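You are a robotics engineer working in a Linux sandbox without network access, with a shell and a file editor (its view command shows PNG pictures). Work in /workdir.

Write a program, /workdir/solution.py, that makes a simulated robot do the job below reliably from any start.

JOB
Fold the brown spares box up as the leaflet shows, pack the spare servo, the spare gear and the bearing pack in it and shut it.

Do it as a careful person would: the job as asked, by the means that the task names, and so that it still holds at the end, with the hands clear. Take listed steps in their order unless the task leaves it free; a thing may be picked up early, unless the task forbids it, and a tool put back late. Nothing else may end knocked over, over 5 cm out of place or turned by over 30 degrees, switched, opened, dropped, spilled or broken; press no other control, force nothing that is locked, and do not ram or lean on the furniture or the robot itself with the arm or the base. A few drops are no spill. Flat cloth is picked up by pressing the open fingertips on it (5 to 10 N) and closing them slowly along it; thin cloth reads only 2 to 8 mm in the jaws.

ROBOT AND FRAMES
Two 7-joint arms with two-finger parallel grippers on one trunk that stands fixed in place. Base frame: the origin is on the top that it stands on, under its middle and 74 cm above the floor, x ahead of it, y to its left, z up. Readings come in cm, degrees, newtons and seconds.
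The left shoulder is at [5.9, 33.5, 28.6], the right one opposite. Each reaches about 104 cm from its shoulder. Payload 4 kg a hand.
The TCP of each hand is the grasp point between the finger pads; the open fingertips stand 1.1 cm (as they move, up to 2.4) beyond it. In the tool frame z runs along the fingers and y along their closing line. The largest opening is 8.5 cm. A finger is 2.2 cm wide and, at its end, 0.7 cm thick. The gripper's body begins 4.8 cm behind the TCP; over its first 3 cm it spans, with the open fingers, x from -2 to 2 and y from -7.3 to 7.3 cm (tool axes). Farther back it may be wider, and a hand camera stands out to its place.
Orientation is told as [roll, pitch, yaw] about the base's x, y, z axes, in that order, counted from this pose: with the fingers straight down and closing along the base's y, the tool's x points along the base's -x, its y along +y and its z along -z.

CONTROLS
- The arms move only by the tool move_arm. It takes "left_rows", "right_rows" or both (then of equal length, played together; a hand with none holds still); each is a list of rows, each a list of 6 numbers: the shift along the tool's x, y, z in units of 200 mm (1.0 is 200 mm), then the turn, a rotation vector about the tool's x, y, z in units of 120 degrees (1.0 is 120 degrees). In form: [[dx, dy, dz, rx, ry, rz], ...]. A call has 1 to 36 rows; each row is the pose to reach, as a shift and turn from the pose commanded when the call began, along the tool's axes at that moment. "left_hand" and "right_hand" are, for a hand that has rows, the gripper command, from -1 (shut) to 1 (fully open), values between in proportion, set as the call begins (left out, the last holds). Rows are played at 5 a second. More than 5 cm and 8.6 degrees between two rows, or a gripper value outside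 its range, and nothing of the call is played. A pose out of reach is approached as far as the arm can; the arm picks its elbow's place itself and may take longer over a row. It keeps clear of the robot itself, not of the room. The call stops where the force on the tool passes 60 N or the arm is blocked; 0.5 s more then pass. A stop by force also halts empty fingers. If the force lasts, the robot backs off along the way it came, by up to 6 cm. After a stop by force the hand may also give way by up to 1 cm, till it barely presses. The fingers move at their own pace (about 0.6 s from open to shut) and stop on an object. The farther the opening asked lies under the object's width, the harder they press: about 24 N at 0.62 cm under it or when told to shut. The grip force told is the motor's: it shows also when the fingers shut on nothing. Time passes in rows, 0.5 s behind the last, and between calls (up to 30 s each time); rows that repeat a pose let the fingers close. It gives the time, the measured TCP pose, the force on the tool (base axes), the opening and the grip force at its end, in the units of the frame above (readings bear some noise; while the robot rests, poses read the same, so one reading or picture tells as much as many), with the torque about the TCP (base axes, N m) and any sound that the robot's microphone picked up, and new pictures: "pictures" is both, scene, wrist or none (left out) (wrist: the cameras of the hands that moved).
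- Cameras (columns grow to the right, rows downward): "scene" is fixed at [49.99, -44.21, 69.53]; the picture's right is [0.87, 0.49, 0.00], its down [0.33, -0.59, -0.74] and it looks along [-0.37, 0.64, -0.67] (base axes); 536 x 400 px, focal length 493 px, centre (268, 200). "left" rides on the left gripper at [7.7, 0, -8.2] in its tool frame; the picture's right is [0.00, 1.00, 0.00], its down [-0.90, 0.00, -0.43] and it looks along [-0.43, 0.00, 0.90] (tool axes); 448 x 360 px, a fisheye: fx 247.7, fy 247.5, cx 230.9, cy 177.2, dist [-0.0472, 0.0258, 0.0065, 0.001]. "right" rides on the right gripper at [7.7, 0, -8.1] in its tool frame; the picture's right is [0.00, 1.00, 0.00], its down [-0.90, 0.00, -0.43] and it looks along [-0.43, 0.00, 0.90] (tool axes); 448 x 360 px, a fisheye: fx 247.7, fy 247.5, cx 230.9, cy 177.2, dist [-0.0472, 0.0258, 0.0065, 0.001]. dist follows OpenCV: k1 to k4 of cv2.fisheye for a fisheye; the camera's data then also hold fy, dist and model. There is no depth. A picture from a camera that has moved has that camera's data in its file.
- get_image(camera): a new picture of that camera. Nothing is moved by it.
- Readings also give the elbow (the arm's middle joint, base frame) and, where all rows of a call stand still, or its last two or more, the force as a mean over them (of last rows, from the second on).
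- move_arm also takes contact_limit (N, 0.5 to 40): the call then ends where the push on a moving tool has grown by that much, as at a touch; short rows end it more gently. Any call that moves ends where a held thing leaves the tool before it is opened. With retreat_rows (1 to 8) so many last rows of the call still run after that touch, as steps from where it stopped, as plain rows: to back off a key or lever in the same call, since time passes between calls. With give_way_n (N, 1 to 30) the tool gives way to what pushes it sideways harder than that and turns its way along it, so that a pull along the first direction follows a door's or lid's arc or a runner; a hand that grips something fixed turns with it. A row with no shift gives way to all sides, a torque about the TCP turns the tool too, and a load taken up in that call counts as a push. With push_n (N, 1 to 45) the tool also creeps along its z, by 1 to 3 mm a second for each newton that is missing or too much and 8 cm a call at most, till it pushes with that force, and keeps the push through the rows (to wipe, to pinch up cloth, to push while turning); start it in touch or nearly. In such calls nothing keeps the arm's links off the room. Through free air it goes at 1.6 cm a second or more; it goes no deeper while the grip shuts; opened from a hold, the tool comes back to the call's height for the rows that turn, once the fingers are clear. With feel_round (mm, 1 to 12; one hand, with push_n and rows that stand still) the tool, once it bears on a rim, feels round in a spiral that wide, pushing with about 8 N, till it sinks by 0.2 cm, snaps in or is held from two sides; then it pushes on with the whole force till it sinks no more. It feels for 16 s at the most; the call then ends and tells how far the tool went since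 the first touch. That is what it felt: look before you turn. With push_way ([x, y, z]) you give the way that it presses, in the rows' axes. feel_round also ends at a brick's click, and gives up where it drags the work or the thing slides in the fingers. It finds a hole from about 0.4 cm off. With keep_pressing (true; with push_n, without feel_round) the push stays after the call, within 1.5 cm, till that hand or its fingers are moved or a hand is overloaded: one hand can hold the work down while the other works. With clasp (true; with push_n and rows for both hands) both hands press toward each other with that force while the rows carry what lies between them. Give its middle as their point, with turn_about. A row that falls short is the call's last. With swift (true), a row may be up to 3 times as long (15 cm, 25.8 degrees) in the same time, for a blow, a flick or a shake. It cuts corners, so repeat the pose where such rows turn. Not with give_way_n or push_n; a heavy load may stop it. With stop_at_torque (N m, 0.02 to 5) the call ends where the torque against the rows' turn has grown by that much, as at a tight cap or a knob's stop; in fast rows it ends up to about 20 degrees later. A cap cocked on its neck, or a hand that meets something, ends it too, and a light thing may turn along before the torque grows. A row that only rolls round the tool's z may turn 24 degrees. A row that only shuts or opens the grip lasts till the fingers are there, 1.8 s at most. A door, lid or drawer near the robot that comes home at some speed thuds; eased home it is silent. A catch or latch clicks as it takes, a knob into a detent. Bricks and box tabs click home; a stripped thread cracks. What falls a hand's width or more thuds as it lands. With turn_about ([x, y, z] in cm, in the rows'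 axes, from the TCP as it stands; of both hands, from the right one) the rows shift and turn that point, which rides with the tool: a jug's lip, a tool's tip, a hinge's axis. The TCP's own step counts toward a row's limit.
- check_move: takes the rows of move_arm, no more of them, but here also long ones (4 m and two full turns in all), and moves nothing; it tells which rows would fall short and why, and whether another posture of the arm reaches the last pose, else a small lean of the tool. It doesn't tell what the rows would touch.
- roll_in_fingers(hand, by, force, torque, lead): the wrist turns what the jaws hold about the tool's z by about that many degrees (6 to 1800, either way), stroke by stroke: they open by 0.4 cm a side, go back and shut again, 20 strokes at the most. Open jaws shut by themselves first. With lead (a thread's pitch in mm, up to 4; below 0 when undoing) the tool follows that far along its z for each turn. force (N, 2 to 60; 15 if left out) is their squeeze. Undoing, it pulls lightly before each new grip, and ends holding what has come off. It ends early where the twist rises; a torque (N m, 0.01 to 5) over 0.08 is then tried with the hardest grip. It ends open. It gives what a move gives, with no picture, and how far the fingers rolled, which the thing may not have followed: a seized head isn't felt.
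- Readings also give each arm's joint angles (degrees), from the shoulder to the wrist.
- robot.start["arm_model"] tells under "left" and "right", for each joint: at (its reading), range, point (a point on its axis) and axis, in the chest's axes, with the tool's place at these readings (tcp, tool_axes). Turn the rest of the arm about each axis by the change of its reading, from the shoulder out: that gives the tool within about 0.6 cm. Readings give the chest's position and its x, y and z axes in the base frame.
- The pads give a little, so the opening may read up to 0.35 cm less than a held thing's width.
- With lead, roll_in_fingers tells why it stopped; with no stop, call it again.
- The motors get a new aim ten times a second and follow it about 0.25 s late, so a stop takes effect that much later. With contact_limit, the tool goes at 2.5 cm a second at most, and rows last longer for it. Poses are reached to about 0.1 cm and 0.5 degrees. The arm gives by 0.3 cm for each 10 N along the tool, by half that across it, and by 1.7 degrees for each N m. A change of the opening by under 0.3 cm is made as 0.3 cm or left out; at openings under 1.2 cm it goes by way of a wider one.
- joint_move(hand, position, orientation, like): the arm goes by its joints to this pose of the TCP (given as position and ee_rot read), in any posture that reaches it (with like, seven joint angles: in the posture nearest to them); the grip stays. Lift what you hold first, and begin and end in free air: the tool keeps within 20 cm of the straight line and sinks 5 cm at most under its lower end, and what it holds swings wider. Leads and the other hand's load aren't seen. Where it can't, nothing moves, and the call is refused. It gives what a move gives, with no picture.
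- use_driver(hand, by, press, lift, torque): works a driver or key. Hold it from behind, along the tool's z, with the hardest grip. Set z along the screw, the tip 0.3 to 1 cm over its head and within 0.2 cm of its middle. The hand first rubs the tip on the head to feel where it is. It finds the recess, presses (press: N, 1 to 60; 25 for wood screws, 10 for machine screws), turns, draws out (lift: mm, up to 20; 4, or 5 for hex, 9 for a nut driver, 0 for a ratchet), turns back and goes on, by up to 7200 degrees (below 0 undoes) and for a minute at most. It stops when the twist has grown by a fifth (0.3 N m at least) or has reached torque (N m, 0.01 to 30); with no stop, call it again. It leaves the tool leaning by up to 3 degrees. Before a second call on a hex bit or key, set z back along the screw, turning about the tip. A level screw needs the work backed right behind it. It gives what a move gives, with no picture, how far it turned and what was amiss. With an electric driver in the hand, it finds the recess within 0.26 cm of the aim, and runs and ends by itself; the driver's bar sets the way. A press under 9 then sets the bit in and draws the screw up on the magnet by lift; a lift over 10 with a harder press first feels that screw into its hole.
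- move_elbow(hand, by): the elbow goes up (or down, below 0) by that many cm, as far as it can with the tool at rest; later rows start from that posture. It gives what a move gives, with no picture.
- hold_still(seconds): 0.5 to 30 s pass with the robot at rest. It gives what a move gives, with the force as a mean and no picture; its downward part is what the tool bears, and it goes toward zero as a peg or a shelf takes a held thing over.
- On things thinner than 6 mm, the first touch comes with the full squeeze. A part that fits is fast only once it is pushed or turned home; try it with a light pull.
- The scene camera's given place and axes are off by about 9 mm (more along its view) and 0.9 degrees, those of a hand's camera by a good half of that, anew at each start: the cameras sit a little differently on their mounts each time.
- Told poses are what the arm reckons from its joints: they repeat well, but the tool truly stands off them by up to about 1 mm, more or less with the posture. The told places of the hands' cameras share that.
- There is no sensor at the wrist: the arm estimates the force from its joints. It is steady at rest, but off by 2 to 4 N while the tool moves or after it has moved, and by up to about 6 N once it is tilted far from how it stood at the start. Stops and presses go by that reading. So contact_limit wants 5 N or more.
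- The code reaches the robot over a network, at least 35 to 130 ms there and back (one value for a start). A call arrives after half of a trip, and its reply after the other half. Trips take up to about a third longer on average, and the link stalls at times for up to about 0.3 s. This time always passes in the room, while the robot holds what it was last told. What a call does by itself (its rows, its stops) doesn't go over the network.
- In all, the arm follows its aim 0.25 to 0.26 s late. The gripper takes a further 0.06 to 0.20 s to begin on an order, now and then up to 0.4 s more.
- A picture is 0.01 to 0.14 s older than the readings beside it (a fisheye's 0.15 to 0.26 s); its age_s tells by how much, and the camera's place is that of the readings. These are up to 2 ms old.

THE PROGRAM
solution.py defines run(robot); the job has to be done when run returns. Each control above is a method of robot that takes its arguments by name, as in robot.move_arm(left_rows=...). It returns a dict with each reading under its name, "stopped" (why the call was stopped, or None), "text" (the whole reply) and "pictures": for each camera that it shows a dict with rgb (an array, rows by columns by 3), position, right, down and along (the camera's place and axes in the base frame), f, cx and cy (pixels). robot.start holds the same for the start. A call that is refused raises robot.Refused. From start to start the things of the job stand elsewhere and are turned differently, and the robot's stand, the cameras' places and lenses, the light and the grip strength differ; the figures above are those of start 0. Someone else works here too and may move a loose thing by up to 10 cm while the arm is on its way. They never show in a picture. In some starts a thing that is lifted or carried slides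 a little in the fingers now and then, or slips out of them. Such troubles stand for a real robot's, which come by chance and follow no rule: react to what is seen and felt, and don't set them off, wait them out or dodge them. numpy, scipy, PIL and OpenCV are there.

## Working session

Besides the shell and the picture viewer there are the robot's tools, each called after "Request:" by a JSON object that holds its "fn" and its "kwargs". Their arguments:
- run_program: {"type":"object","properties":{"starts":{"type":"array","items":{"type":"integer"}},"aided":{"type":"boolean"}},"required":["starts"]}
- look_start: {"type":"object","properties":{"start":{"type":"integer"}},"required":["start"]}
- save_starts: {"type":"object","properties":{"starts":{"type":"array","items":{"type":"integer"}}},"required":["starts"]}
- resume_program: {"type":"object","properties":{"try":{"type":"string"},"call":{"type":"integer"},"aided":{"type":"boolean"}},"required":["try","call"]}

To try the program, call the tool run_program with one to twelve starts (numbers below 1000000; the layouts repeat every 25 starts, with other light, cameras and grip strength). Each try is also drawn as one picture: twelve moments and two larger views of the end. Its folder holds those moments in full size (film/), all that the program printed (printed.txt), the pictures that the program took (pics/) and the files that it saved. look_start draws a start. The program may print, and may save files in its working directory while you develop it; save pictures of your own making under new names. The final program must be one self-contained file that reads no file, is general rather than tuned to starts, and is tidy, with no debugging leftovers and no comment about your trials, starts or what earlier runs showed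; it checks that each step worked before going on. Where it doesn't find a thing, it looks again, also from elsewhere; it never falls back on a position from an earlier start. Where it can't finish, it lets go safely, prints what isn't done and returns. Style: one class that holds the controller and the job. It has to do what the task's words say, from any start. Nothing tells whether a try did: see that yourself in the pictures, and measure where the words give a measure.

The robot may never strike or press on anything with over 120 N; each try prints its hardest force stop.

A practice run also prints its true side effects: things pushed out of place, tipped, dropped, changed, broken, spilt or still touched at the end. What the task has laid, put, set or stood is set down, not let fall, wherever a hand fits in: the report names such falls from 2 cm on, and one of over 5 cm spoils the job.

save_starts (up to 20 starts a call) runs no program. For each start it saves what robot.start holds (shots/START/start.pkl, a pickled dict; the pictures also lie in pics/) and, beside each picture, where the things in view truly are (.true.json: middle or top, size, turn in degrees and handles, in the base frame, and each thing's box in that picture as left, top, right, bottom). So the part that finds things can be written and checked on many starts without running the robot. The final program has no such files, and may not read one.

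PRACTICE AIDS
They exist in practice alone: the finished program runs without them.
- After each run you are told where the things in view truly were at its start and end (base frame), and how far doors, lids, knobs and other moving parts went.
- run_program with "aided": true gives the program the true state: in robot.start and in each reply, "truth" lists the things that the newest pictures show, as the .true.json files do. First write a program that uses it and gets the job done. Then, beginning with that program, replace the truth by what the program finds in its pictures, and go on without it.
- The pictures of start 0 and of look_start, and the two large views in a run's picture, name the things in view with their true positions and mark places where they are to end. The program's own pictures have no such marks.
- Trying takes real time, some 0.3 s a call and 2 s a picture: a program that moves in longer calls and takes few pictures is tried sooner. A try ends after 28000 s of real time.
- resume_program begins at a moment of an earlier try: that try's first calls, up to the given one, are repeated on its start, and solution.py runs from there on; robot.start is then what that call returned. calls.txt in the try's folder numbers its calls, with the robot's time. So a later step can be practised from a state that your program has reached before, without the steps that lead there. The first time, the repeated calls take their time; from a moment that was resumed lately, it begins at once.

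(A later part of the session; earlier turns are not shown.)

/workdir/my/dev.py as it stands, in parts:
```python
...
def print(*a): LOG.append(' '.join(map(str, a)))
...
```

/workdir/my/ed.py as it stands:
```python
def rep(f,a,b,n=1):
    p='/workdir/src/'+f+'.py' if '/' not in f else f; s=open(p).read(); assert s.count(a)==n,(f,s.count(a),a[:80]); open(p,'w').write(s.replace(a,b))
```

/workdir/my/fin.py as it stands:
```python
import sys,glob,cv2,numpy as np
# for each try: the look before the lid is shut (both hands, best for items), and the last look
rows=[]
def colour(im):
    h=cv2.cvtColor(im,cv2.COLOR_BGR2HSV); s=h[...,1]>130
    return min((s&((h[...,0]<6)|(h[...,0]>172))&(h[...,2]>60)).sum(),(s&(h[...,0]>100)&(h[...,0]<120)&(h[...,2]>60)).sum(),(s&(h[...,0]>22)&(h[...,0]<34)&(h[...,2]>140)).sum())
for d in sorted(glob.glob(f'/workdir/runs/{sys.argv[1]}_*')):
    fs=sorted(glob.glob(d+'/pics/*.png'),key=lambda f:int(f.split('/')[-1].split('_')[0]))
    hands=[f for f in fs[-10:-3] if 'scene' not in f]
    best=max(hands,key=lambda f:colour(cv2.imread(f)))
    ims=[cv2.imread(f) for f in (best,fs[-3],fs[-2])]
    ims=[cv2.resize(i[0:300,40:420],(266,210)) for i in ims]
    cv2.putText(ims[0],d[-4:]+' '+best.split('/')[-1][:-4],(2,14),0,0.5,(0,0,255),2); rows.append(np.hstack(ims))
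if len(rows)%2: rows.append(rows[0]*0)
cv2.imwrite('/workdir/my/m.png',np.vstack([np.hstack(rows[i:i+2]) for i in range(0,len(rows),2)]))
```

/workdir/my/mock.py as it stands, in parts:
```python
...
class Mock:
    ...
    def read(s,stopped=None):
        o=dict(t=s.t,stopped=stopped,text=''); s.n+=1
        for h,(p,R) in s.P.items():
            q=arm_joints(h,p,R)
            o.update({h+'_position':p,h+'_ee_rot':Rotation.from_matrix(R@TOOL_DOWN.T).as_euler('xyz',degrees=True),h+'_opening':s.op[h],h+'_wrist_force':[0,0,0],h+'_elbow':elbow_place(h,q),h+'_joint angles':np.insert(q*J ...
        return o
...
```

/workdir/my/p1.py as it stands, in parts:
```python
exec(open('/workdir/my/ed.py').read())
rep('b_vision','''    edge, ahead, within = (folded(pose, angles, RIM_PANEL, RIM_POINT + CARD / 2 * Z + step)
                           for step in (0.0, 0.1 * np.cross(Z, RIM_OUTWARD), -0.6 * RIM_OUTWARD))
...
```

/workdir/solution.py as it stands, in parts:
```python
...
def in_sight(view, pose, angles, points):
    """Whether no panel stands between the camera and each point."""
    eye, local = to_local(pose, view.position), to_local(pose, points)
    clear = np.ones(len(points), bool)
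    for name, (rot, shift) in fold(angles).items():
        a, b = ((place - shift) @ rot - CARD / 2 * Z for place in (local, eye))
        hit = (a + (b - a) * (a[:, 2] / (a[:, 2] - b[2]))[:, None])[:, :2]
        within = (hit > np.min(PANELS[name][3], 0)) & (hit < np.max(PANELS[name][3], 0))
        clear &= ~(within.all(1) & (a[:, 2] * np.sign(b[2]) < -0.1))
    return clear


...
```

```bash
cd /workdir && cat src/e_see.py; sed -n 1,50p src/a_geom.py
```

```text
    # ----------------------------------------------------------------------------------- seeing
    def robot_balls(self):
        return [np.concatenate(part) for part in zip(post_balls(), *map(self.standing_balls, HANDS))]

    def shoot(self, cameras=CAMERAS):
        """Pictures with the arms at rest, each with where the robot's parts were."""
        self.wait(0.5)
        balls = self.robot_balls()
        return [(camera, self.robot.get_image(camera=camera)["pictures"][camera], balls) for camera in cameras]

    def views_of(self, shots):
        return [make_view(camera, picture, self.gains[camera], self.mounts[camera], balls)
                for camera, picture, balls in shots]

    def peek(self, hand, spot, height, earlier):
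        """Take a hand's camera over a spot, turned unlike the earlier times, which it adds to."""
        stroke = view_stroke(height)
        pose = np.array([spot[0], spot[1], 0.0])
        places, turns = self.placed(pose, stroke, slice(None))
        cost = self.reach_costs(hand, pose, stroke)[0]
        cost += shortfall(self.loose_gap(hand_balls(places[:, 0], turns[:, 0])), 4.0, 2.0)
        for turn in earlier:
            cost += 6.0 * np.maximum(turns[:, 0, :, 0] @ turn[:, 0], 0.0)
        best = np.argmin(cost)
        if cost[best] == np.inf:
            return []
        earlier.append(turns[best, 0])
        try:
            self.go(hand, places[best, 0], turns[best, 0])
        except Unfinished:
            return []
        return self.shoot([hand])

    def lookouts(self, spot):
        """Pictures from one high place after another, those near a spot first."""
        spots = GROUND[::22, ::22].reshape(-1, 3)
        spots = spots[inside(self.table, spots) > 0]
        for place in spots[np.argsort(np.linalg.norm(spots[:, :2] - spot[:2], axis=-1))]:
            for hand in sorted(HANDS, key=lambda hand: abs(np.linalg.norm(place - SHOULDER[hand]) - 50.0)):
                shots = self.peek(hand, place, 30.0, [])
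                if shots:
                    yield shots
                    break

    def survey(self):
        """Find the table, the leaflet, the blank and the items from high up."""
        shots = [(camera, picture, self.robot_balls()) for camera, picture in self.robot.start["pictures"].items()]
        for hand in HANDS:
            self.follow(hand, [self.position[hand] + 6.0 * Z, self.perch(hand)[0]])
        shots += self.shoot(HANDS)
        for twist in (0.0, 50.0, -50.0):
            for hand in HANDS:
                self.take_posture(hand, *self.perch(hand, twist))
            shots += self.shoot()
            for camera in CAMERAS:
                self.gains[camera] = colour_gains([picture for name, picture, _ in shots if name == camera])
            views = self.views_of(shots)
            if self.map_room(views):
                break
        else:
            raise Unfinished("the table was not seen")
        poses = search_box(views, self.table, {})
        self.pose, more = poses[0], self.lookouts(poses[0])
        while not self.calibrate(views, poses):
            shots = next(more, None)
            if shots is None:
                raise Unfinished("the blank was not found")
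            views += self.views_of(shots)
            poses = search_box(views, self.table, {})
        self.map_room(views)                    # once more, now that the cameras' errors are known
        for name in ITEMS:
            if not self.see_item(name, views):
                self.seek_item(name)

    def map_room(self, views):
        """Note where the table, the walls and the leaflet are.  Returns whether the views show the table."""
        table = find_table(views)
        if table is None:
            return False
        walls = find_walls(views, table)
        self.table, self.room = table, room_distances(find_leaflet(views, table, walls), walls)
        return True

    def calibrate(self, views, poses):
        """Find the flat blank's pose together with the errors of the cameras' mounts.  Returns whether that worked.

        The blank looks much alike end for end, so each of some rough poses is fitted in full before one is chosen.
        """
        fit = max((fit_blank(views, pose, self.mounts) for pose in poses), key=lambda fit: fit.likeness)
        if is_sound(fit):
            self.pose = fit.pose
            self.mounts.update(fit.mounts)
        for view in views:
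            view.mount = self.mounts[view.camera]
        return is_sound(fit)

    def study_blank(self):
        """Look at the flat blank closely from several sides, to know both hand cameras well."""
        shots = []
        for hand in HANDS:
            earlier = []
            for spot, height in (((0, -8, 0), 16.0), ((0, 14, 0), 18.0), ((0, 2, 0), 22.0)):
                shots += self.peek(hand, to_world(self.pose, spot), height, earlier)
        shots += self.shoot(["scene"])
        self.calibrate(self.views_of(shots), [self.pose])

    def see_item(self, name, views, sought=False):
        """Note where the views show an item, if it is sought also less clearly.  Returns whether they show it."""
        found, old = list(sightings(views, name, self.table)), self.items.get(name)
        if sought and not found and name == "spare servo" and name in self.tumbled:
            found = list(sightings(views, name, self.table, loosely=True, plain=True))
        if sought and not found:
            found = list(sightings(views, name, self.table, loosely=True))
            if old is not None and name not in self.tumbled:    # too vague to tell anything but a move
                found = [(pose, doubt) for pose, doubt in found if np.linalg.norm(pose[:2] - old[:2]) > 4.0]
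        if not found:
            return False
        near = [(pose, doubt) for pose, doubt in found if old is not None and np.linalg.norm(pose[:2] - old[:2]) < 12.0]
        pose, doubt = min(near or found, key=lambda sighting: sighting[1])
        if old is None or sought or doubt < 0.25 or np.linalg.norm(pose[:2] - old[:2]) > 1.0 + 3.0 * doubt:
            yaw = 0.0 if old is None else old[2]
            pose[2] = 0.0 if name == "spare gear" else yaw + wrap(2 * (pose[2] - yaw)) / 2
            self.items[name] = pose
        return True

    def seek_item(self, name):
        """Look for an item from other places, the second time round as one that may have tumbled."""
        for _ in range(2):
            for shots in self.lookouts(self.items.get(name, np.zeros(3))):
                if self.see_item(name, self.views_of(shots), sought=True):
                    return
            self.tumbled.add(name)
        raise Unfinished(f"the {name} was not found")

    def close_shots(self, name):
        """Pictures of a crease from above, one from either side of it."""
        _, crease, outward, _ = PANELS[name]
        shots = []
        for offset in (-6.0, 6.0):
            spot = to_world(self.pose, on_panel(self.angles, name, *crease) + offset * outward)
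            hands = sorted(HANDS, key=lambda hand: np.linalg.norm(spot - self.position[hand]))
            tries = (self.peek(hand, spot, height, []) for height in (17.0, 28.0) for hand in hands)
            shots += next(filter(None, tries), [])
        return shots + self.shoot(["scene"])

    def look(self, step=None, likely=True, shots=None):
        """Bring the box's pose up to date and, after a step that is likely to have worked or not, its creases.

        Returns whether the arms could stay where they are for that.
        """
        guesses = [{**self.angles, **OUTCOME[step]}, self.angles][::1 if likely else -1] if step else [self.angles]
        slopes = [0.0, self.angles["floor"]] if is_tipped(self.angles) else [0.0]
        guesses = [{**guess, "floor": slope} for slope in slopes for guess in guesses]
        names = list(ENOUGH.get(step, ()))
        views, more = self.views_of(shots or self.shoot()), self.lookouts(self.pose)
        for peeks in range(5):
            for searching in (False, True):
                fit = read_box(views, guesses, names, self.pose, self.table if searching else None)
                if is_sound(fit):
                    self.pose, self.angles = fit.pose, fit.angles
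                    for name in ITEMS:
                        self.see_item(name, views)
                    return not peeks
            views = views[-3:] + self.views_of(next(more, []))
        raise Unfinished("the box was lost from sight")
"""Fold the spares box, pack the servo, the gear and the bearing pack in it, and shut it.

Lengths are in cm, angles in degrees, forces in newtons.  The box frame has its origin under the
middle of the box's floor, x toward the right side wall, y toward the lid and z up.
"""
from types import SimpleNamespace

import cv2
import numpy as np
from scipy.ndimage import map_coordinates
from scipy.optimize import least_squares
from scipy.spatial.distance import cdist
from scipy.spatial.transform import Rotation

HANDS = ("left", "right")
CAMERAS = (*HANDS, "scene")
OTHER = {"left": "right", "right": "left"}
X, Y, Z = np.eye(3)

# ------------------------------------------------------------------------------------ the robot
TOOL_DOWN = np.diag([-1.0, 1.0, -1.0])
SHOULDER = {"left": np.array([6.0, 33.0, 28.58]), "right": np.array([6.0, -33.0, 28.58])}
UPPER_ARM, FOREARM, WRIST = 42.08, 31.43, 30.95
# The arm is planned with its elbow upright, which leaves six joints.
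JOINT_LOW = np.array([-150.0, -40.0, 8.0, -130.0, 10.0, -165.0])
JOINT_HIGH = np.array([150.0, 120.0, 143.0, 130.0, 114.0, 165.0])
JOINT_LEVER = np.array([0.8, 0.9, 0.7, 0.4, 0.5, 0.25])    # about how far a degree of each moves the hand
JOINT_SIGN = {"left": np.array([-1, 1, 1, 1, 1, 1]), "right": np.array([1, 1, 1, -1, 1, -1])}
STRAIGHT_WRIST = 40.0                       # a wrist bent less than this makes the elbow drift aside
TIP = 2.38                                  # shut fingertips, beyond the TCP
LENS = 7.7                                  # how far the hand camera stands out along the tool's x
# The fixed parts of the robot, as capsules: one end, the other end, radius.
POSTS = [((6, 33, 0), (6, 33, 29), 5.2), ((6, -33, 0), (6, -33, 29), 5.2), ((0, 0, 0), (0, 0, 3), 5.3),
         ((-7, 0, 9.5), (5.5, 0, 9.5), 3.0), ((0, 0, 10), (-13, 0, 80), 2.0)]
FINGER_BALLS = 4                            # how many of an arm's balls are its fingers
HAND_MARGIN = (5.0, 2.5)                    # what the two arms should keep apart, and must

# How far a camera may sit off its told place and axes.
MOUNT_ERROR = {"scene": [0.7, 0.7, 1.2, 0.7, 0.7, 0.7], "left": [0.35] * 6, "right": [0.35] * 6}
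EASEL_SLOPE = 0.57                          # how far the leaflet leans back for each cm of height
TABLE_COLOUR = np.array([83.0, 128.0, 117.0])
# The level of the table top, in cells of 1 cm.
GROUND = np.stack(np.meshgrid(np.arange(-70.0, 110.0), np.arange(-110.0, 110.0), [0.0], indexing="ij"), -1)[:, :, 0]

# ------------------------------------------------------------------------------------ the items
# patch: length, width and heights of the coloured part; grips: azimuth of the jaws -> width between
# them; slot: its place on the box's floor.
ITEMS = {"spare servo": SimpleNamespace(patch=(3.6, 2.2, [2.0]), grips={90: 3.7}, slot=(-4.7, -1.5)),
         "spare gear": SimpleNamespace(patch=(5.0, 5.0, [0.0, 1.2]), grips=dict.fromkeys(range(0, 180, 30), 5.0),
                                       slot=(0.0, 3.2)),
```

```bash
cd /workdir && python - <<'E'
exec(open('/workdir/my/ed.py').read())
rep('b_vision','(a[:, 2] / (a[:, 2] - b[2]))[:, None]','(a[:, 2] / (a[:, 2] - b[2] + 1e-9))[:, None]')
E
rm -rf my/src_144 && cp -r src my/src_144 && cat src/*.py > solution.py && cp solution.py my/solution_144.py && awk 'length>120' solution.py | wc -l && python -m py_compile solution.py && diff my/solution_143.py solution.py; grep -nE "open\(|pickle|truth|print\(|start [0-9]|TODO|debug" solution.py; python - <<'E'
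import ast,re
src=open('/workdir/solution.py').read(); t=ast.parse(src)
names=[n.name for n in ast.walk(t) if isinstance(n,ast.FunctionDef)]+[x.id for n in t.body if isinstance(n,ast.Assign) for tt in n.targets for x in ast.walk(tt) if isinstance(x,ast.Name)]
print('unused:',[n for n in set(names) if len(re.findall(r'\b'+n+r'\b',src))<2])
E
```

```text
0
1036c1036
<         hit = (a + (b - a) * (a[:, 2] / (a[:, 2] - b[2]))[:, None])[:, :2]
---
>         hit = (a + (b - a) * (a[:, 2] / (a[:, 2] - b[2] + 1e-9))[:, None])[:, :2]
2378:            print(f"Stopped: {trouble}.  Not done: {', '.join(unfolded + unpacked) or 'clear the hands'}.")
2381:            print("The box is folded, packed and shut.")
unused: ['__init__']
```

Request:
{"fn": "run_program", "kwargs": {"starts": [412004,73507,958008,26010,640012,187013,305015,821017,54018,769019,232021,497022]}}

```text
start 412004: the program ran to its end; ended at 1558 s after 911 calls; force stops 0; side effects: none; picture: runs/144_start412004/film.png
truly, at the start (base frame, cm): brown spares box middle [24.6, -30.2, 0.2], turned -15.0 degrees; spare servo middle [23.5, -64.4, 1.0], turned 106.0 degrees; brown spares box inside top [24.6, -30.0, 0.3], turned -15.0 degrees; spare gear middle [-0.6, -61.9, 1.0], turned 177.0 degrees; bearing pack middle [29.8, 9.6, 1.1], turned -143.0 degrees; brown spares box lid flap middle [31.9, -2.4, 0.2], turned to 0.0 degrees (shut 90.0, open 0.0); brown spares box right lid wing middle [40.3, -13.7, 0.2], turned to 0.0 degrees (shut 90.0, open 0.0); brown spares box lid middle [29.6, -11.2, 0.2], turned to -0.0 degrees (shut 90.0, open 0.0); brown spares box left lid wing middle [19.0, -8.1, 0.2], turned to 0.0 degrees (shut 90.0, open 0.0); brown spares box right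 front ear middle [33.7, -43.1, 0.2], turned to -0.0 degrees (shut 90.0, open 0.0); brown spares box back wall middle [27.2, -20.4, 0.2], turned to -0.0 degrees (shut 90.0, open 0.0); brown spares box right back ear middle [38.8, -23.5, 0.2], turned to 0.0 degrees (shut 90.0, open 0.0); brown spares box left back ear middle [15.5, -17.4, 0.2], turned to 0.0 degrees (shut 90.0, open 0.0); brown spares box inner wall middle [20.7, -45.2, 0.2], turned to -0.0 degrees (shut 90.0, open 0.0); brown spares box wall top middle [21.4, -42.6, 0.2], turned to -0.0 degrees (shut 90.0, open 0.0); brown spares box right side middle [36.3, -33.2, 0.2], turned to 0.0 degrees (shut 90.0, open 0.0)
truly, at the end (base frame, cm): brown spares box inside top [26.4, -12.3, 0.3], turned -15.0 degrees
truly, parts that move: brown spares box lid flap turns from 90 (shut) to 0 (open) degrees: 0 at the start, 0 to 96.6 on the way, 84.2 at the end; brown spares box right lid wing turns from 90 (shut) to 0 (open) degrees: 0 at the start, 0 to 159.4 on the way, 94.6 at the end; brown spares box lid turns from 90 (shut) to 0 (open) degrees: -0 at the start, -0.2 to 94.7 on the way, 94.7 at the end; brown spares box left lid wing turns from 90 (shut) to 0 (open) degrees: 0 at the start, 0 to 157.6 on the way, 93.2 at the end; brown spares box right front ear turns from 90 (shut) to 0 (open) degrees: -0 at the start, -13.4 to 162.1 on the way, 89.6 at the end; brown spares box back wall turns from 90 (shut) to 0 (open) degrees: -0 at the start, -0.1 to 90.6 on the way, 87.5 at the end; brown spares box right back ear turns from 90 (shut) to 0 (open) degrees: 0 at the start, -13.3 to 160.7 on the way, 89.4 at the end; brown spares box left back ear turns from 90 (shut) to 0 (open) degrees: 0 at the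 start, -3.4 to 154.1 on the way, 89.4 at the end
The box is folded, packed and shut.

start 73507: the program ran to its end; ended at 1647 s after 935 calls; force stops 0; side effects: none; picture: runs/144_start73507/film.png
truly, at the start (base frame, cm): brown spares box middle [13.7, 17.5, 0.2], turned -6.0 degrees; spare servo middle [26.9, -15.2, 1.0], turned -175.0 degrees; brown spares box inside top [13.7, 17.7, 0.3], turned -6.0 degrees; spare gear middle [12.2, -15.5, 1.0], turned -3.0 degrees; bearing pack middle [19.7, 57.5, 1.1], turned -43.0 degrees; brown spares box right front ear middle [24.5, 6.0, 0.2], turned to -0.0 degrees (shut 90.0, open 0.0); brown spares box right side middle [25.7, 16.1, 0.2], turned to 0.0 degrees (shut 90.0, open 0.0); brown spares box right back ear middle [26.8, 26.1, 0.2], turned to 0.0 degrees (shut 90.0, open 0.0); brown spares box front wall middle [12.6, 7.5, 0.2], turned to -0.0 degrees (shut 90.0, open 0.0); brown spares box wall top middle [12.3, 4.8, 0.2], turned to -0.0 degrees (shut 90.0, open 0.0); brown spares box inner wall middle [12.0, 2.1, 0.2], turned to 0.0 degrees (shut 90.0, open 0.0); brown spares box right lid wing middle [26.9, 36.1, 0.2], turned to 0.0 degrees (shut 90.0, open 0.0); brown spares box back wall middle [14.8, 27.5, 0.2], turned to -0.0 degrees (shut 90.0, open 0.0); brown spares box lid flap middle [16.9, 46.0, 0.2], turned to 0.0 degrees (shut 90.0, open 0.0); brown spares box lid middle [15.9, 37.0, 0.2], turned to 0.0 degrees (shut 90.0, open 0.0); brown spares box left front ear middle [0.6, 8.7, 0.2], turned to -0.0 degrees (shut 90.0, open 0.0)
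truly, at the end (base frame, cm): brown spares box inside top [22.9, -20.2, 0.3], turned -6.0 degrees
truly, parts that move: brown spares box right front ear turns from 90 (shut) to 0 (open) degrees: -0 at the start, -17.1 to 162.8 on the way, 89.6 at the end; brown spares box right side turns from 90 (shut) to 0 (open) degrees: 0 at the start, 0 to 142.2 on the way, 89.9 at the end; brown spares box right back ear turns from 90 (shut) to 0 (open) degrees: 0 at the start, -17.1 to 157.3 on the way, 89.4 at the end; brown spares box front wall turns from 90 (shut) to 0 (open) degrees: -0 at the start, -0.7 to 91.1 on the way, 89.4 at the end; brown spares box wall top turns from 90 (shut) to 0 (open) degrees: -0 at the start, -2 to 90.1 on the way, 86.2 at the end; brown spares box inner wall turns from 90 (shut) to 0 (open) degrees: 0 at the start, 0 to 125.7 on the way, 93.5 at the end; brown spares box right lid wing turns from 90 (shut) to 0 (open) degrees: 0 at the start, 0 to 160.2 on the way, 95.2 at the end; brown spares box back wall turns from 90 (shut) to 0 (open) degrees: -0 at the start, -0.4 to 90.5 on the way, 87.5 at the end
The box is folded, packed and shut.

start 958008: the program ran to its end; ended at 1458 s after 812 calls; force stops 0; side effects: none; picture: runs/144_start958008/film.png
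truly, at the start (base frame, cm): brown spares box middle [25.0, 13.7, 0.2], turned 1.0 degrees; spare servo middle [29.3, -24.5, 1.0], turned -69.0 degrees; brown spares box inside top [25.0, 13.9, 0.3], turned 1.0 degrees; spare gear middle [24.6, -12.7, 1.0], turned 172.0 degrees; bearing pack middle [21.1, 67.6, 1.1], turned -98.0 degrees; brown spares box right front ear middle [37.3, 3.8, 0.2], turned to -0.0 degrees (shut 90.0, open 0.0); brown spares box right side middle [37.0, 14.0, 0.2], turned to 0.0 degrees (shut 90.0, open 0.0); brown spares box front wall middle [25.2, 3.6, 0.2], turned to -0.0 degrees (shut 90.0, open 0.0); brown spares box wall top middle [25.3, 0.9, 0.2], turned to -0.0 degrees (shut 90.0, open 0.0); brown spares box inner wall middle [25.4, -1.8, 0.2], turned to 0.0 degrees (shut 90.0, open 0.0); brown spares box right back ear middle [36.8, 24.0, 0.2], turned to 0.0 degrees (shut 90.0, open 0.0); brown spares box back wall middle [24.7, 23.8, 0.2], turned to -0.0 degrees (shut 90.0, open 0.0); brown spares box left front ear middle [13.2, 3.2, 0.2], turned to -0.0 degrees (shut 90.0, open 0.0); brown spares box left side middle [12.9, 13.4, 0.2], turned to 0.0 degrees (shut 90.0, open 0.0); brown spares box lid flap middle [24.3, 42.4, 0.2], turned to 0.0 degrees (shut 90.0, open 0.0); brown spares box right lid wing middle [35.5, 33.9, 0.2], turned to 0.0 degrees (shut 90.0, open 0.0)
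truly, at the end (base frame, cm): 
truly, parts that move: brown spares box right front ear turns from 90 (shut) to 0 (open) degrees: -0 at the start, -17.5 to 159.8 on the way, 89.6 at the end; brown spares box right side turns from 90 (shut) to 0 (open) degrees: 0 at the start, 0 to 142.3 on the way, 89.7 at the end; brown spares box front wall turns from 90 (shut) to 0 (open) degrees: -0 at the start, -0.7 to 91.5 on the way, 89.5 at the end; brown spares box wall top turns from 90 (shut) to 0 (open) degrees: -0 at the start, -2 to 89.8 on the way, 84.9 at the end; brown spares box inner wall turns from 90 (shut) to 0 (open) degrees: 0 at the start, 0 to 125.3 on the way, 95.4 at the end; brown spares box right back ear turns from 90 (shut) to 0 (open) degrees: 0 at the start, -17.4 to 157.6 on the way, 89.4 at the end; brown spares box back wall turns from 90 (shut) to 0 (open) degrees: -0 at the start, -0.1 to 90.6 on the way, 87.5 at the end; brown spares box left front ear turns from 90 (shut) to 0 (open) degrees: -0 at the start, -8.3 to 158.6 on the way, 89.6 at the end
The box is folded, packed and shut.

start 26010: the program ran to its end; ended at 1719 s after 948 calls; force stops 0; side effects: none; picture: runs/144_start26010/film.png
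truly, at the start (base frame, cm): brown spares box middle [5.9, -13.8, 0.2], turned -178.0 degrees; spare servo middle [0.0, 17.6, 1.0], turned 65.0 degrees; brown spares box inside top [5.9, -14.0, 0.3], turned -178.0 degrees; bearing pack middle [20.2, -61.3, 1.1], turned -19.0 degrees; box leaflet middle [39.0, -23.3, 13.3], turned -107.0 degrees
truly, at the end (base frame, cm): brown spares box inside top [30.3, 16.5, 0.3], turned -29.0 degrees; box leaflet middle [39.0, -23.3, 13.3], turned -107.0 degrees
truly, parts that move: brown spares box inner wall turns from 90 (shut) to 0 (open) degrees: 0 at the start, 0 to 125.2 on the way, 94 at the end; brown spares box wall top turns from 90 (shut) to 0 (open) degrees: -0 at the start, -1.3 to 89.9 on the way, 85.6 at the end; brown spares box front wall turns from 90 (shut) to 0 (open) degrees: -0 at the start, -0 to 91.8 on the way, 89.4 at the end; brown spares box right front ear turns from 90 (shut) to 0 (open) degrees: -0 at the start, -8.3 to 158.4 on the way, 89.6 at the end; brown spares box left front ear turns from 90 (shut) to 0 (open) degrees: -0 at the start, -9.2 to 159 on the way, 89.6 at the end; brown spares box right side turns from 90 (shut) to 0 (open) degrees: 0 at the start, 0 to 138.5 on the way, 89.9 at the end; brown spares box left side turns from 90 (shut) to 0 (open) degrees: 0 at the start, 0 to 138.9 on the way, 89.6 at the end; brown spares box back wall turns from 90 (shut) to 0 (open) degrees: -0 at the start, -0.2 to 90.6 on the way, 87.5 at the end
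The box is folded, packed and shut.

start 640012: the program ran to its end; ended at 1460 s after 826 calls; force stops 0; side effects: none; picture: runs/144_start640012/film.png
truly, at the start (base frame, cm): brown spares box middle [23.5, -25.2, 0.2], turned 12.0 degrees; spare servo middle [26.6, -60.3, 1.0], turned 134.0 degrees; brown spares box inside top [23.4, -25.0, 0.3], turned 12.0 degrees; spare gear middle [27.5, -48.9, 1.0], turned -12.0 degrees; bearing pack middle [10.3, 21.7, 1.1], turned 90.0 degrees; brown spares box right back ear middle [33.2, -12.9, 0.2], turned to 0.0 degrees (shut 90.0, open 0.0); brown spares box right lid wing middle [30.1, -3.4, 0.2], turned to 0.0 degrees (shut 90.0, open 0.0); brown spares box inner wall middle [26.6, -40.4, 0.2], turned to 0.0 degrees (shut 90.0, open 0.0); brown spares box right side middle [35.3, -22.7, 0.2], turned to 0.0 degrees (shut 90.0, open 0.0); brown spares box right front ear middle [37.4, -32.7, 0.2], turned to -0.0 degrees (shut 90.0, open 0.0); brown spares box wall top middle [26.1, -37.7, 0.2], turned to -0.0 degrees (shut 90.0, open 0.0); brown spares box front wall middle [25.5, -35.1, 0.2], turned to -0.0 degrees (shut 90.0, open 0.0)
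truly, at the end (base frame, cm): 
truly, parts that move: brown spares box right back ear turns from 90 (shut) to 0 (open) degrees: 0 at the start, -15 to 156.4 on the way, 89.4 at the end; brown spares box right lid wing turns from 90 (shut) to 0 (open) degrees: 0 at the start, 0 to 158 on the way, 93.7 at the end; brown spares box inner wall turns from 90 (shut) to 0 (open) degrees: 0 at the start, 0 to 125.9 on the way, 95.5 at the end; brown spares box right side turns from 90 (shut) to 0 (open) degrees: 0 at the start, 0 to 141.7 on the way, 89.7 at the end; brown spares box right front ear turns from 90 (shut) to 0 (open) degrees: -0 at the start, -15 to 158.5 on the way, 89.6 at the end; brown spares box wall top turns from 90 (shut) to 0 (open) degrees: -0 at the start, -1.4 to 89.7 on the way, 85 at the end; brown spares box front wall turns from 90 (shut) to 0 (open) degrees: -0 at the start, -0.6 to 91.8 on the way, 89.5 at the end; brown spares box lid flap turns from 90 (shut) to 0 (open) degrees: 0 at the start, 0 to 95.2 on the way, 83.3 at the end
The box is folded, packed and shut.

start 187013: the program ran to its end; ended at 1620 s after 919 calls; force stops 0; side effects: none; picture: runs/144_start187013/film.png
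truly, at the start (base frame, cm): brown spares box middle [13.6, 16.5, 0.2], turned -3.0 degrees; spare servo middle [25.2, -4.2, 1.0], turned 153.0 degrees; brown spares box inside top [13.6, 16.6, 0.3], turned -3.0 degrees; spare gear middle [12.9, -13.5, 1.0], turned -72.0 degrees; bearing pack middle [3.9, 61.7, 1.1], turned 139.0 degrees; brown spares box right front ear middle [25.2, 5.7, 0.2], turned to -0.0 degrees (shut 90.0, open 0.0); brown spares box right side middle [25.6, 15.9, 0.2], turned to 0.0 degrees (shut 90.0, open 0.0); brown spares box right lid wing middle [25.5, 35.9, 0.2], turned to 0.0 degrees (shut 90.0, open 0.0); brown spares box right back ear middle [26.0, 25.9, 0.2], turned to 0.0 degrees (shut 90.0, open 0.0); brown spares box front wall middle [13.1, 6.4, 0.2], turned to -0.0 degrees (shut 90.0, open 0.0); brown spares box wall top middle [13.0, 3.7, 0.2], turned to -0.0 degrees (shut 90.0, open 0.0); brown spares box inner wall middle [12.9, 1.0, 0.2], turned to 0.0 degrees (shut 90.0, open 0.0); brown spares box lid flap middle [14.8, 45.2, 0.2], turned to 0.0 degrees (shut 90.0, open 0.0); brown spares box lid middle [14.4, 36.1, 0.2], turned to 0.0 degrees (shut 90.0, open 0.0); brown spares box back wall middle [14.0, 26.5, 0.2], turned to -0.0 degrees (shut 90.0, open 0.0)
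truly, at the end (base frame, cm): 
truly, parts that move: brown spares box right front ear turns from 90 (shut) to 0 (open) degrees: -0 at the start, -13.2 to 158.4 on the way, 89.6 at the end; brown spares box right side turns from 90 (shut) to 0 (open) degrees: 0 at the start, 0 to 140.9 on the way, 89.9 at the end; brown spares box right lid wing turns from 90 (shut) to 0 (open) degrees: 0 at the start, 0 to 161.6 on the way, 96 at the end; brown spares box right back ear turns from 90 (shut) to 0 (open) degrees: 0 at the start, -13.2 to 154.1 on the way, 89.4 at the end; brown spares box front wall turns from 90 (shut) to 0 (open) degrees: -0 at the start, -0 to 91.1 on the way, 89.5 at the end; brown spares box wall top turns from 90 (shut) to 0 (open) degrees: -0 at the start, -2 to 89.7 on the way, 84.9 at the end; brown spares box inner wall turns from 90 (shut) to 0 (open) degrees: 0 at the start, 0 to 125 on the way, 95.4 at the end; brown spares box lid flap turns from 90 (shut) to 0 (open) degrees: 0 at the start, 0 to 96.2 on the way, 83.2 at the end
The box is folded, packed and shut.

start 305015: the program ran to its end; ended at 1673 s after 1004 calls; force stops 0; side effects: none; picture: runs/144_start305015/film.png
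truly, at the start (base frame, cm): brown spares box middle [17.2, -12.7, 0.2], turned 21.0 degrees; spare servo middle [17.1, -41.4, 1.0], turned 6.0 degrees; brown spares box inside top [17.2, -12.5, 0.3], turned 21.0 degrees; spare gear middle [24.8, -49.9, 1.0], turned 98.0 degrees; bearing pack middle [24.4, 26.4, 1.1], turned 161.0 degrees; brown spares box right side middle [28.5, -8.4, 0.2], turned to 0.0 degrees (shut 90.0, open 0.0); brown spares box right back ear middle [24.9, 1.0, 0.2], turned to 0.0 degrees (shut 90.0, open 0.0); brown spares box right front ear middle [32.2, -17.9, 0.2], turned to -0.0 degrees (shut 90.0, open 0.0); brown spares box right lid wing middle [20.4, 9.9, 0.2], turned to 0.0 degrees (shut 90.0, open 0.0); brown spares box back wall middle [13.6, -3.3, 0.2], turned to -0.0 degrees (shut 90.0, open 0.0); brown spares box front wall middle [20.9, -22.1, 0.2], turned to -0.0 degrees (shut 90.0, open 0.0); brown spares box wall top middle [21.8, -24.7, 0.2], turned to -0.0 degrees (shut 90.0, open 0.0); brown spares box inner wall middle [22.8, -27.2, 0.2], turned to 0.0 degrees (shut 90.0, open 0.0); brown spares box lid middle [10.2, 5.6, 0.2], turned to 0.0 degrees (shut 90.0, open 0.0); brown spares box left side middle [6.0, -17.0, 0.2], turned to 0.0 degrees (shut 90.0, open 0.0); brown spares box left back ear middle [2.4, -7.7, 0.2], turned to 0.0 degrees (shut 90.0, open 0.0)
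truly, at the end (base frame, cm): 
truly, parts that move: brown spares box right side turns from 90 (shut) to 0 (open) degrees: 0 at the start, 0 to 139.8 on the way, 89.9 at the end; brown spares box right back ear turns from 90 (shut) to 0 (open) degrees: 0 at the start, -11 to 154.3 on the way, 89.4 at the end; brown spares box right front ear turns from 90 (shut) to 0 (open) degrees: -0 at the start, -11 to 160.1 on the way, 89.6 at the end; brown spares box right lid wing turns from 90 (shut) to 0 (open) degrees: 0 at the start, 0 to 160.7 on the way, 95.5 at the end; brown spares box back wall turns from 90 (shut) to 0 (open) degrees: -0 at the start, -0.2 to 90.6 on the way, 87.5 at the end; brown spares box front wall turns from 90 (shut) to 0 (open) degrees: -0 at the start, -0 to 91.4 on the way, 89.4 at the end; brown spares box wall top turns from 90 (shut) to 0 (open) degrees: -0 at the start, -2.1 to 89.9 on the way, 85.6 at the end; brown spares box inner wall turns from 90 (shut) to 0 (open) degrees: 0 at the start, 0 to 125.3 on the way, 94.1 at the end
The box is folded, packed and shut.

start 821017: the program ran to its end; ended at 1540 s after 868 calls; force stops 0; side effects: none; picture: runs/144_start821017/film.png
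truly, at the start (base frame, cm): brown spares box middle [24.3, -27.3, 0.2], turned -21.0 degrees; spare servo middle [27.9, -55.9, 1.0], turned 52.0 degrees; brown spares box inside top [24.4, -27.2, 0.3], turned -21.0 degrees; spare gear middle [15.7, -67.7, 1.0], turned 92.0 degrees; bearing pack middle [15.6, 24.1, 1.1], turned 143.0 degrees; brown spares box right lid wing middle [41.9, -12.8, 0.2], turned to 0.0 degrees (shut 90.0, open 0.0); brown spares box lid flap middle [34.8, -0.6, 0.2], turned to 0.0 degrees (shut 90.0, open 0.0); brown spares box lid middle [31.5, -9.1, 0.2], turned to -0.0 degrees (shut 90.0, open 0.0); brown spares box right back ear middle [39.2, -22.4, 0.2], turned to 0.0 degrees (shut 90.0, open 0.0); brown spares box back wall middle [28.0, -18.0, 0.2], turned to -0.0 degrees (shut 90.0, open 0.0); brown spares box right front ear middle [31.8, -41.3, 0.2], turned to -0.0 degrees (shut 90.0, open 0.0); brown spares box left lid wing middle [21.3, -4.8, 0.2], turned to 0.0 degrees (shut 90.0, open 0.0); brown spares box right side middle [35.6, -31.7, 0.2], turned to 0.0 degrees (shut 90.0, open 0.0); brown spares box inner wall middle [18.7, -41.8, 0.2], turned to -0.0 degrees (shut 90.0, open 0.0); brown spares box left back ear middle [16.8, -13.6, 0.2], turned to 0.0 degrees (shut 90.0, open 0.0); brown spares box wall top middle [19.7, -39.3, 0.2], turned to -0.0 degrees (shut 90.0, open 0.0)
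truly, at the end (base frame, cm): 
truly, parts that move: brown spares box right lid wing turns from 90 (shut) to 0 (open) degrees: 0 at the start, 0 to 157.7 on the way, 94.4 at the end; brown spares box lid flap turns from 90 (shut) to 0 (open) degrees: 0 at the start, 0 to 96.7 on the way, 83.6 at the end; brown spares box lid turns from 90 (shut) to 0 (open) degrees: -0 at the start, -0.4 to 94.7 on the way, 94.7 at the end; brown spares box right back ear turns from 90 (shut) to 0 (open) degrees: 0 at the start, -10.4 to 158.2 on the way, 89.4 at the end; brown spares box back wall turns from 90 (shut) to 0 (open) degrees: -0 at the start, -0.2 to 90.6 on the way, 87.5 at the end; brown spares box right front ear turns from 90 (shut) to 0 (open) degrees: -0 at the start, -10.5 to 163.5 on the way, 89.6 at the end; brown spares box left lid wing turns from 90 (shut) to 0 (open) degrees: 0 at the start, 0 to 162 on the way, 96.1 at the end; brown spares box right side turns from 90 (shut) to 0 (open) degrees: 0 at the start, 0 to 139.5 on the way, 89.8 at the end
The box is folded, packed and shut.

start 54018: the program ran to its end; ended at 1623 s after 870 calls; force stops 0; side effects: none; picture: runs/144_start54018/film.png
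truly, at the start (base frame, cm): brown spares box middle [17.4, -12.8, 0.2], turned 167.0 degrees; spare servo middle [9.2, 10.8, 1.0], turned 89.0 degrees; brown spares box inside top [17.4, -12.9, 0.3], turned 167.0 degrees; spare gear middle [14.6, 21.1, 1.0], turned 44.0 degrees; bearing pack middle [18.1, -49.3, 1.1], turned -10.0 degrees; brown spares box left front ear middle [31.5, -5.5, 0.2], turned to -0.0 degrees (shut 90.0, open 0.0); brown spares box inner wall middle [20.9, 2.3, 0.2], turned to 0.0 degrees (shut 90.0, open 0.0); brown spares box left side middle [29.2, -15.5, 0.2], turned to 0.0 degrees (shut 90.0, open 0.0); brown spares box wall top middle [20.3, -0.3, 0.2], turned to -0.0 degrees (shut 90.0, open 0.0); brown spares box front wall middle [19.7, -2.9, 0.2], turned to -0.0 degrees (shut 90.0, open 0.0); box leaflet middle [44.4, -25.4, 13.3], turned -98.0 degrees; brown spares box left back ear middle [26.9, -25.2, 0.2], turned to 0.0 degrees (shut 90.0, open 0.0); brown spares box right front ear middle [8.0, -0.1, 0.2], turned to -0.0 degrees (shut 90.0, open 0.0); brown spares box left lid wing middle [23.7, -34.7, 0.2], turned to 0.0 degrees (shut 90.0, open 0.0); brown spares box back wall middle [15.2, -22.6, 0.2], turned to -0.0 degrees (shut 90.0, open 0.0); brown spares box right side middle [5.7, -10.0, 0.2], turned to 0.0 degrees (shut 90.0, open 0.0)
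truly, at the end (base frame, cm): brown spares box inside top [35.6, 32.1, 0.3], turned -178.0 degrees; box leaflet middle [44.4, -25.4, 13.3], turned -98.0 degrees
truly, parts that move: brown spares box left front ear turns from 90 (shut) to 0 (open) degrees: -0 at the start, -13.3 to 156.5 on the way, 89.6 at the end; brown spares box inner wall turns from 90 (shut) to 0 (open) degrees: 0 at the start, 0 to 124.2 on the way, 91.5 at the end; brown spares box left side turns from 90 (shut) to 0 (open) degrees: 0 at the start, 0 to 140.9 on the way, 89.9 at the end; brown spares box wall top turns from 90 (shut) to 0 (open) degrees: -0 at the start, -0 to 90.6 on the way, 87.7 at the end; brown spares box front wall turns from 90 (shut) to 0 (open) degrees: -0 at the start, -0 to 90.9 on the way, 89.4 at the end; brown spares box left back ear turns from 90 (shut) to 0 (open) degrees: 0 at the start, -13.3 to 162.6 on the way, 89.4 at the end; brown spares box right front ear turns from 90 (shut) to 0 (open) degrees: -0 at the start, -11.2 to 152.5 on the way, 89.6 at the end; brown spares box left lid wing turns from 90 (shut) to 0 (open) degrees: 0 at the start, 0 to 159.4 on the way, 94.7 at the end
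The box is folded, packed and shut.

start 769019: the program ran to its end; ended at 1483 s after 851 calls; force stops 0; side effects: none; picture: runs/144_start769019/film.png
truly, at the start (base frame, cm): brown spares box middle [12.1, 14.6, 0.2], turned -4.0 degrees; spare servo middle [23.1, -25.3, 1.0], turned -91.0 degrees; brown spares box inside top [12.1, 14.8, 0.3], turned -4.0 degrees; spare gear middle [16.0, -18.2, 1.0], turned 5.0 degrees; bearing pack middle [30.1, 54.3, 1.1], turned -180.0 degrees; brown spares box right front ear middle [23.5, 3.6, 0.2], turned to -0.0 degrees (shut 90.0, open 0.0); brown spares box right side middle [24.1, 13.8, 0.2], turned to 0.0 degrees (shut 90.0, open 0.0); brown spares box wall top middle [11.3, 1.8, 0.2], turned to -0.0 degrees (shut 90.0, open 0.0); brown spares box inner wall middle [11.1, -0.9, 0.2], turned to 0.0 degrees (shut 90.0, open 0.0); brown spares box front wall middle [11.5, 4.5, 0.2], turned to -0.0 degrees (shut 90.0, open 0.0); brown spares box right back ear middle [24.7, 23.8, 0.2], turned to 0.0 degrees (shut 90.0, open 0.0); brown spares box right lid wing middle [24.4, 33.8, 0.2], turned to 0.0 degrees (shut 90.0, open 0.0); brown spares box lid flap middle [13.9, 43.3, 0.2], turned to 0.0 degrees (shut 90.0, open 0.0); brown spares box back wall middle [12.7, 24.6, 0.2], turned to -0.0 degrees (shut 90.0, open 0.0)
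truly, at the end (base frame, cm): 
truly, parts that move: brown spares box right front ear turns from 90 (shut) to 0 (open) degrees: -0 at the start, -15 to 162.6 on the way, 89.6 at the end; brown spares box right side turns from 90 (shut) to 0 (open) degrees: 0 at the start, 0 to 141.7 on the way, 89.6 at the end; brown spares box wall top turns from 90 (shut) to 0 (open) degrees: -0 at the start, -1.4 to 90 on the way, 85 at the end; brown spares box inner wall turns from 90 (shut) to 0 (open) degrees: 0 at the start, 0 to 126.7 on the way, 95.2 at the end; brown spares box front wall turns from 90 (shut) to 0 (open) degrees: -0 at the start, -1 to 92.1 on the way, 89.5 at the end; brown spares box right back ear turns from 90 (shut) to 0 (open) degrees: 0 at the start, -15 to 156.3 on the way, 89.4 at the end; brown spares box right lid wing turns from 90 (shut) to 0 (open) degrees: 0 at the start, 0 to 160.3 on the way, 95.2 at the end; brown spares box lid flap turns from 90 (shut) to 0 (open) degrees: 0 at the start, 0 to 96.7 on the way, 83.6 at the end
The box is folded, packed and shut.

start 232021: the program ran to its end; ended at 1650 s after 966 calls; force stops 0; side effects: none; picture: runs/144_start232021/film.png
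truly, at the start (base frame, cm): brown spares box middle [19.6, -4.7, 0.2], turned -14.0 degrees; spare servo middle [21.2, -30.4, 1.0], turned 49.0 degrees; brown spares box inside top [19.6, -4.5, 0.3], turned -14.0 degrees; spare gear middle [0.6, -24.8, 1.0], turned 7.0 degrees; bearing pack middle [20.4, 36.5, 1.1], turned 2.0 degrees; brown spares box right front ear middle [28.9, -17.5, 0.2], turned to -0.0 degrees (shut 90.0, open 0.0); brown spares box right back ear middle [33.7, 2.2, 0.2], turned to 0.0 degrees (shut 90.0, open 0.0); brown spares box right lid wing middle [35.0, 12.1, 0.2], turned to 0.0 degrees (shut 90.0, open 0.0); brown spares box right side middle [31.3, -7.5, 0.2], turned to 0.0 degrees (shut 90.0, open 0.0); brown spares box inner wall middle [16.0, -19.8, 0.2], turned to -0.0 degrees (shut 90.0, open 0.0); brown spares box wall top middle [16.6, -17.1, 0.2], turned to -0.0 degrees (shut 90.0, open 0.0); brown spares box front wall middle [17.2, -14.5, 0.2], turned to -0.0 degrees (shut 90.0, open 0.0)
truly, at the end (base frame, cm): 
truly, parts that move: brown spares box right front ear turns from 90 (shut) to 0 (open) degrees: -0 at the start, -13.1 to 159 on the way, 89.6 at the end; brown spares box right back ear turns from 90 (shut) to 0 (open) degrees: 0 at the start, -13.1 to 158.4 on the way, 89.4 at the end; brown spares box right lid wing turns from 90 (shut) to 0 (open) degrees: 0 at the start, 0 to 162.1 on the way, 96.3 at the end; brown spares box right side turns from 90 (shut) to 0 (open) degrees: 0 at the start, 0 to 140.8 on the way, 89.9 at the end; brown spares box inner wall turns from 90 (shut) to 0 (open) degrees: -0 at the start, -0 to 125.6 on the way, 94.8 at the end; brown spares box wall top turns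 from 90 (shut) to 0 (open) degrees: -0 at the start, -0.8 to 89.6 on the way, 85.5 at the end; brown spares box front wall turns from 90 (shut) to 0 (open) degrees: -0 at the start, -0 to 91.6 on the way, 89.5 at the end; brown spares box left front ear turns from 90 (shut) to 0 (open) degrees: -0 at the start, -9.5 to 160.9 on the way, 89.6 at the end
The box is folded, packed and shut.

start 497022: the program ran to its end; ended at 1411 s after 820 calls; force stops 0; side effects: none; picture: runs/144_start497022/film.png
truly, at the start (base frame, cm): brown spares box middle [25.5, -21.3, 0.2], turned 12.0 degrees; spare servo middle [25.2, -60.3, 1.0], turned 97.0 degrees; brown spares box inside top [25.4, -21.1, 0.3], turned 12.0 degrees; spare gear middle [26.5, -52.2, 1.0], turned 30.0 degrees; bearing pack middle [26.1, 18.0, 1.1], turned -119.0 degrees; brown spares box right back ear middle [35.2, -9.0, 0.2], turned to 0.0 degrees (shut 90.0, open 0.0); brown spares box right side middle [37.3, -18.8, 0.2], turned to 0.0 degrees (shut 90.0, open 0.0); brown spares box inner wall middle [28.7, -36.5, 0.2], turned to 0.0 degrees (shut 90.0, open 0.0); brown spares box right lid wing middle [32.1, 0.5, 0.2], turned to 0.0 degrees (shut 90.0, open 0.0); brown spares box right front ear middle [39.4, -28.8, 0.2], turned to -0.0 degrees (shut 90.0, open 0.0); brown spares box wall top middle [28.1, -33.8, 0.2], turned to -0.0 degrees (shut 90.0, open 0.0); brown spares box front wall middle [27.5, -31.1, 0.2], turned to -0.0 degrees (shut 90.0, open 0.0); brown spares box back wall middle [23.4, -11.4, 0.2], turned to -0.0 degrees (shut 90.0, open 0.0)
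truly, at the end (base frame, cm): brown spares box inside top [31.6, -33.0, 0.3], turned -3.0 degrees
truly, parts that move: brown spares box right back ear turns from 90 (shut) to 0 (open) degrees: 0 at the start, -14 to 157.2 on the way, 89.4 at the end; brown spares box right side turns from 90 (shut) to 0 (open) degrees: 0 at the start, 0 to 141.2 on the way, 89.9 at the end; brown spares box inner wall turns from 90 (shut) to 0 (open) degrees: 0 at the start, 0 to 126.1 on the way, 95.3 at the end; brown spares box right lid wing turns from 90 (shut) to 0 (open) degrees: 0 at the start, 0 to 158.2 on the way, 93.9 at the end; brown spares box right front ear turns from 90 (shut) to 0 (open) degrees: -0 at the start, -14 to 164.7 on the way, 89.6 at the end; brown spares box wall top turns from 90 (shut) to 0 (open) degrees: -0 at the start, -2.1 to 89.4 on the way, 85.2 at the end; brown spares box front wall turns from 90 (shut) to 0 (open) degrees: -0 at the start, -0.3 to 91.5 on the way, 89.5 at the end; brown spares box back wall turns from 90 (shut) to 0 (open) degrees: -0 at the start, -0.1 to 90.6 on the way, 87.5 at the end
The box is folded, packed and shut.
```

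```bash
cd /workdir && python my/fin.py 144; head -5 runs/144_start412004/calls.txt; ls runs/144_start412004; cat runs/144_start412004/printed.txt
```

```text
1 6.3 s move_arm
2 8.2 s move_arm
3 9.3 s hold_still
4 9.4 s get_image
5 9.5 s get_image
calls.txt
film
film.png
pics
printed.txt
solution.py
The box is folded, packed and shut.
```

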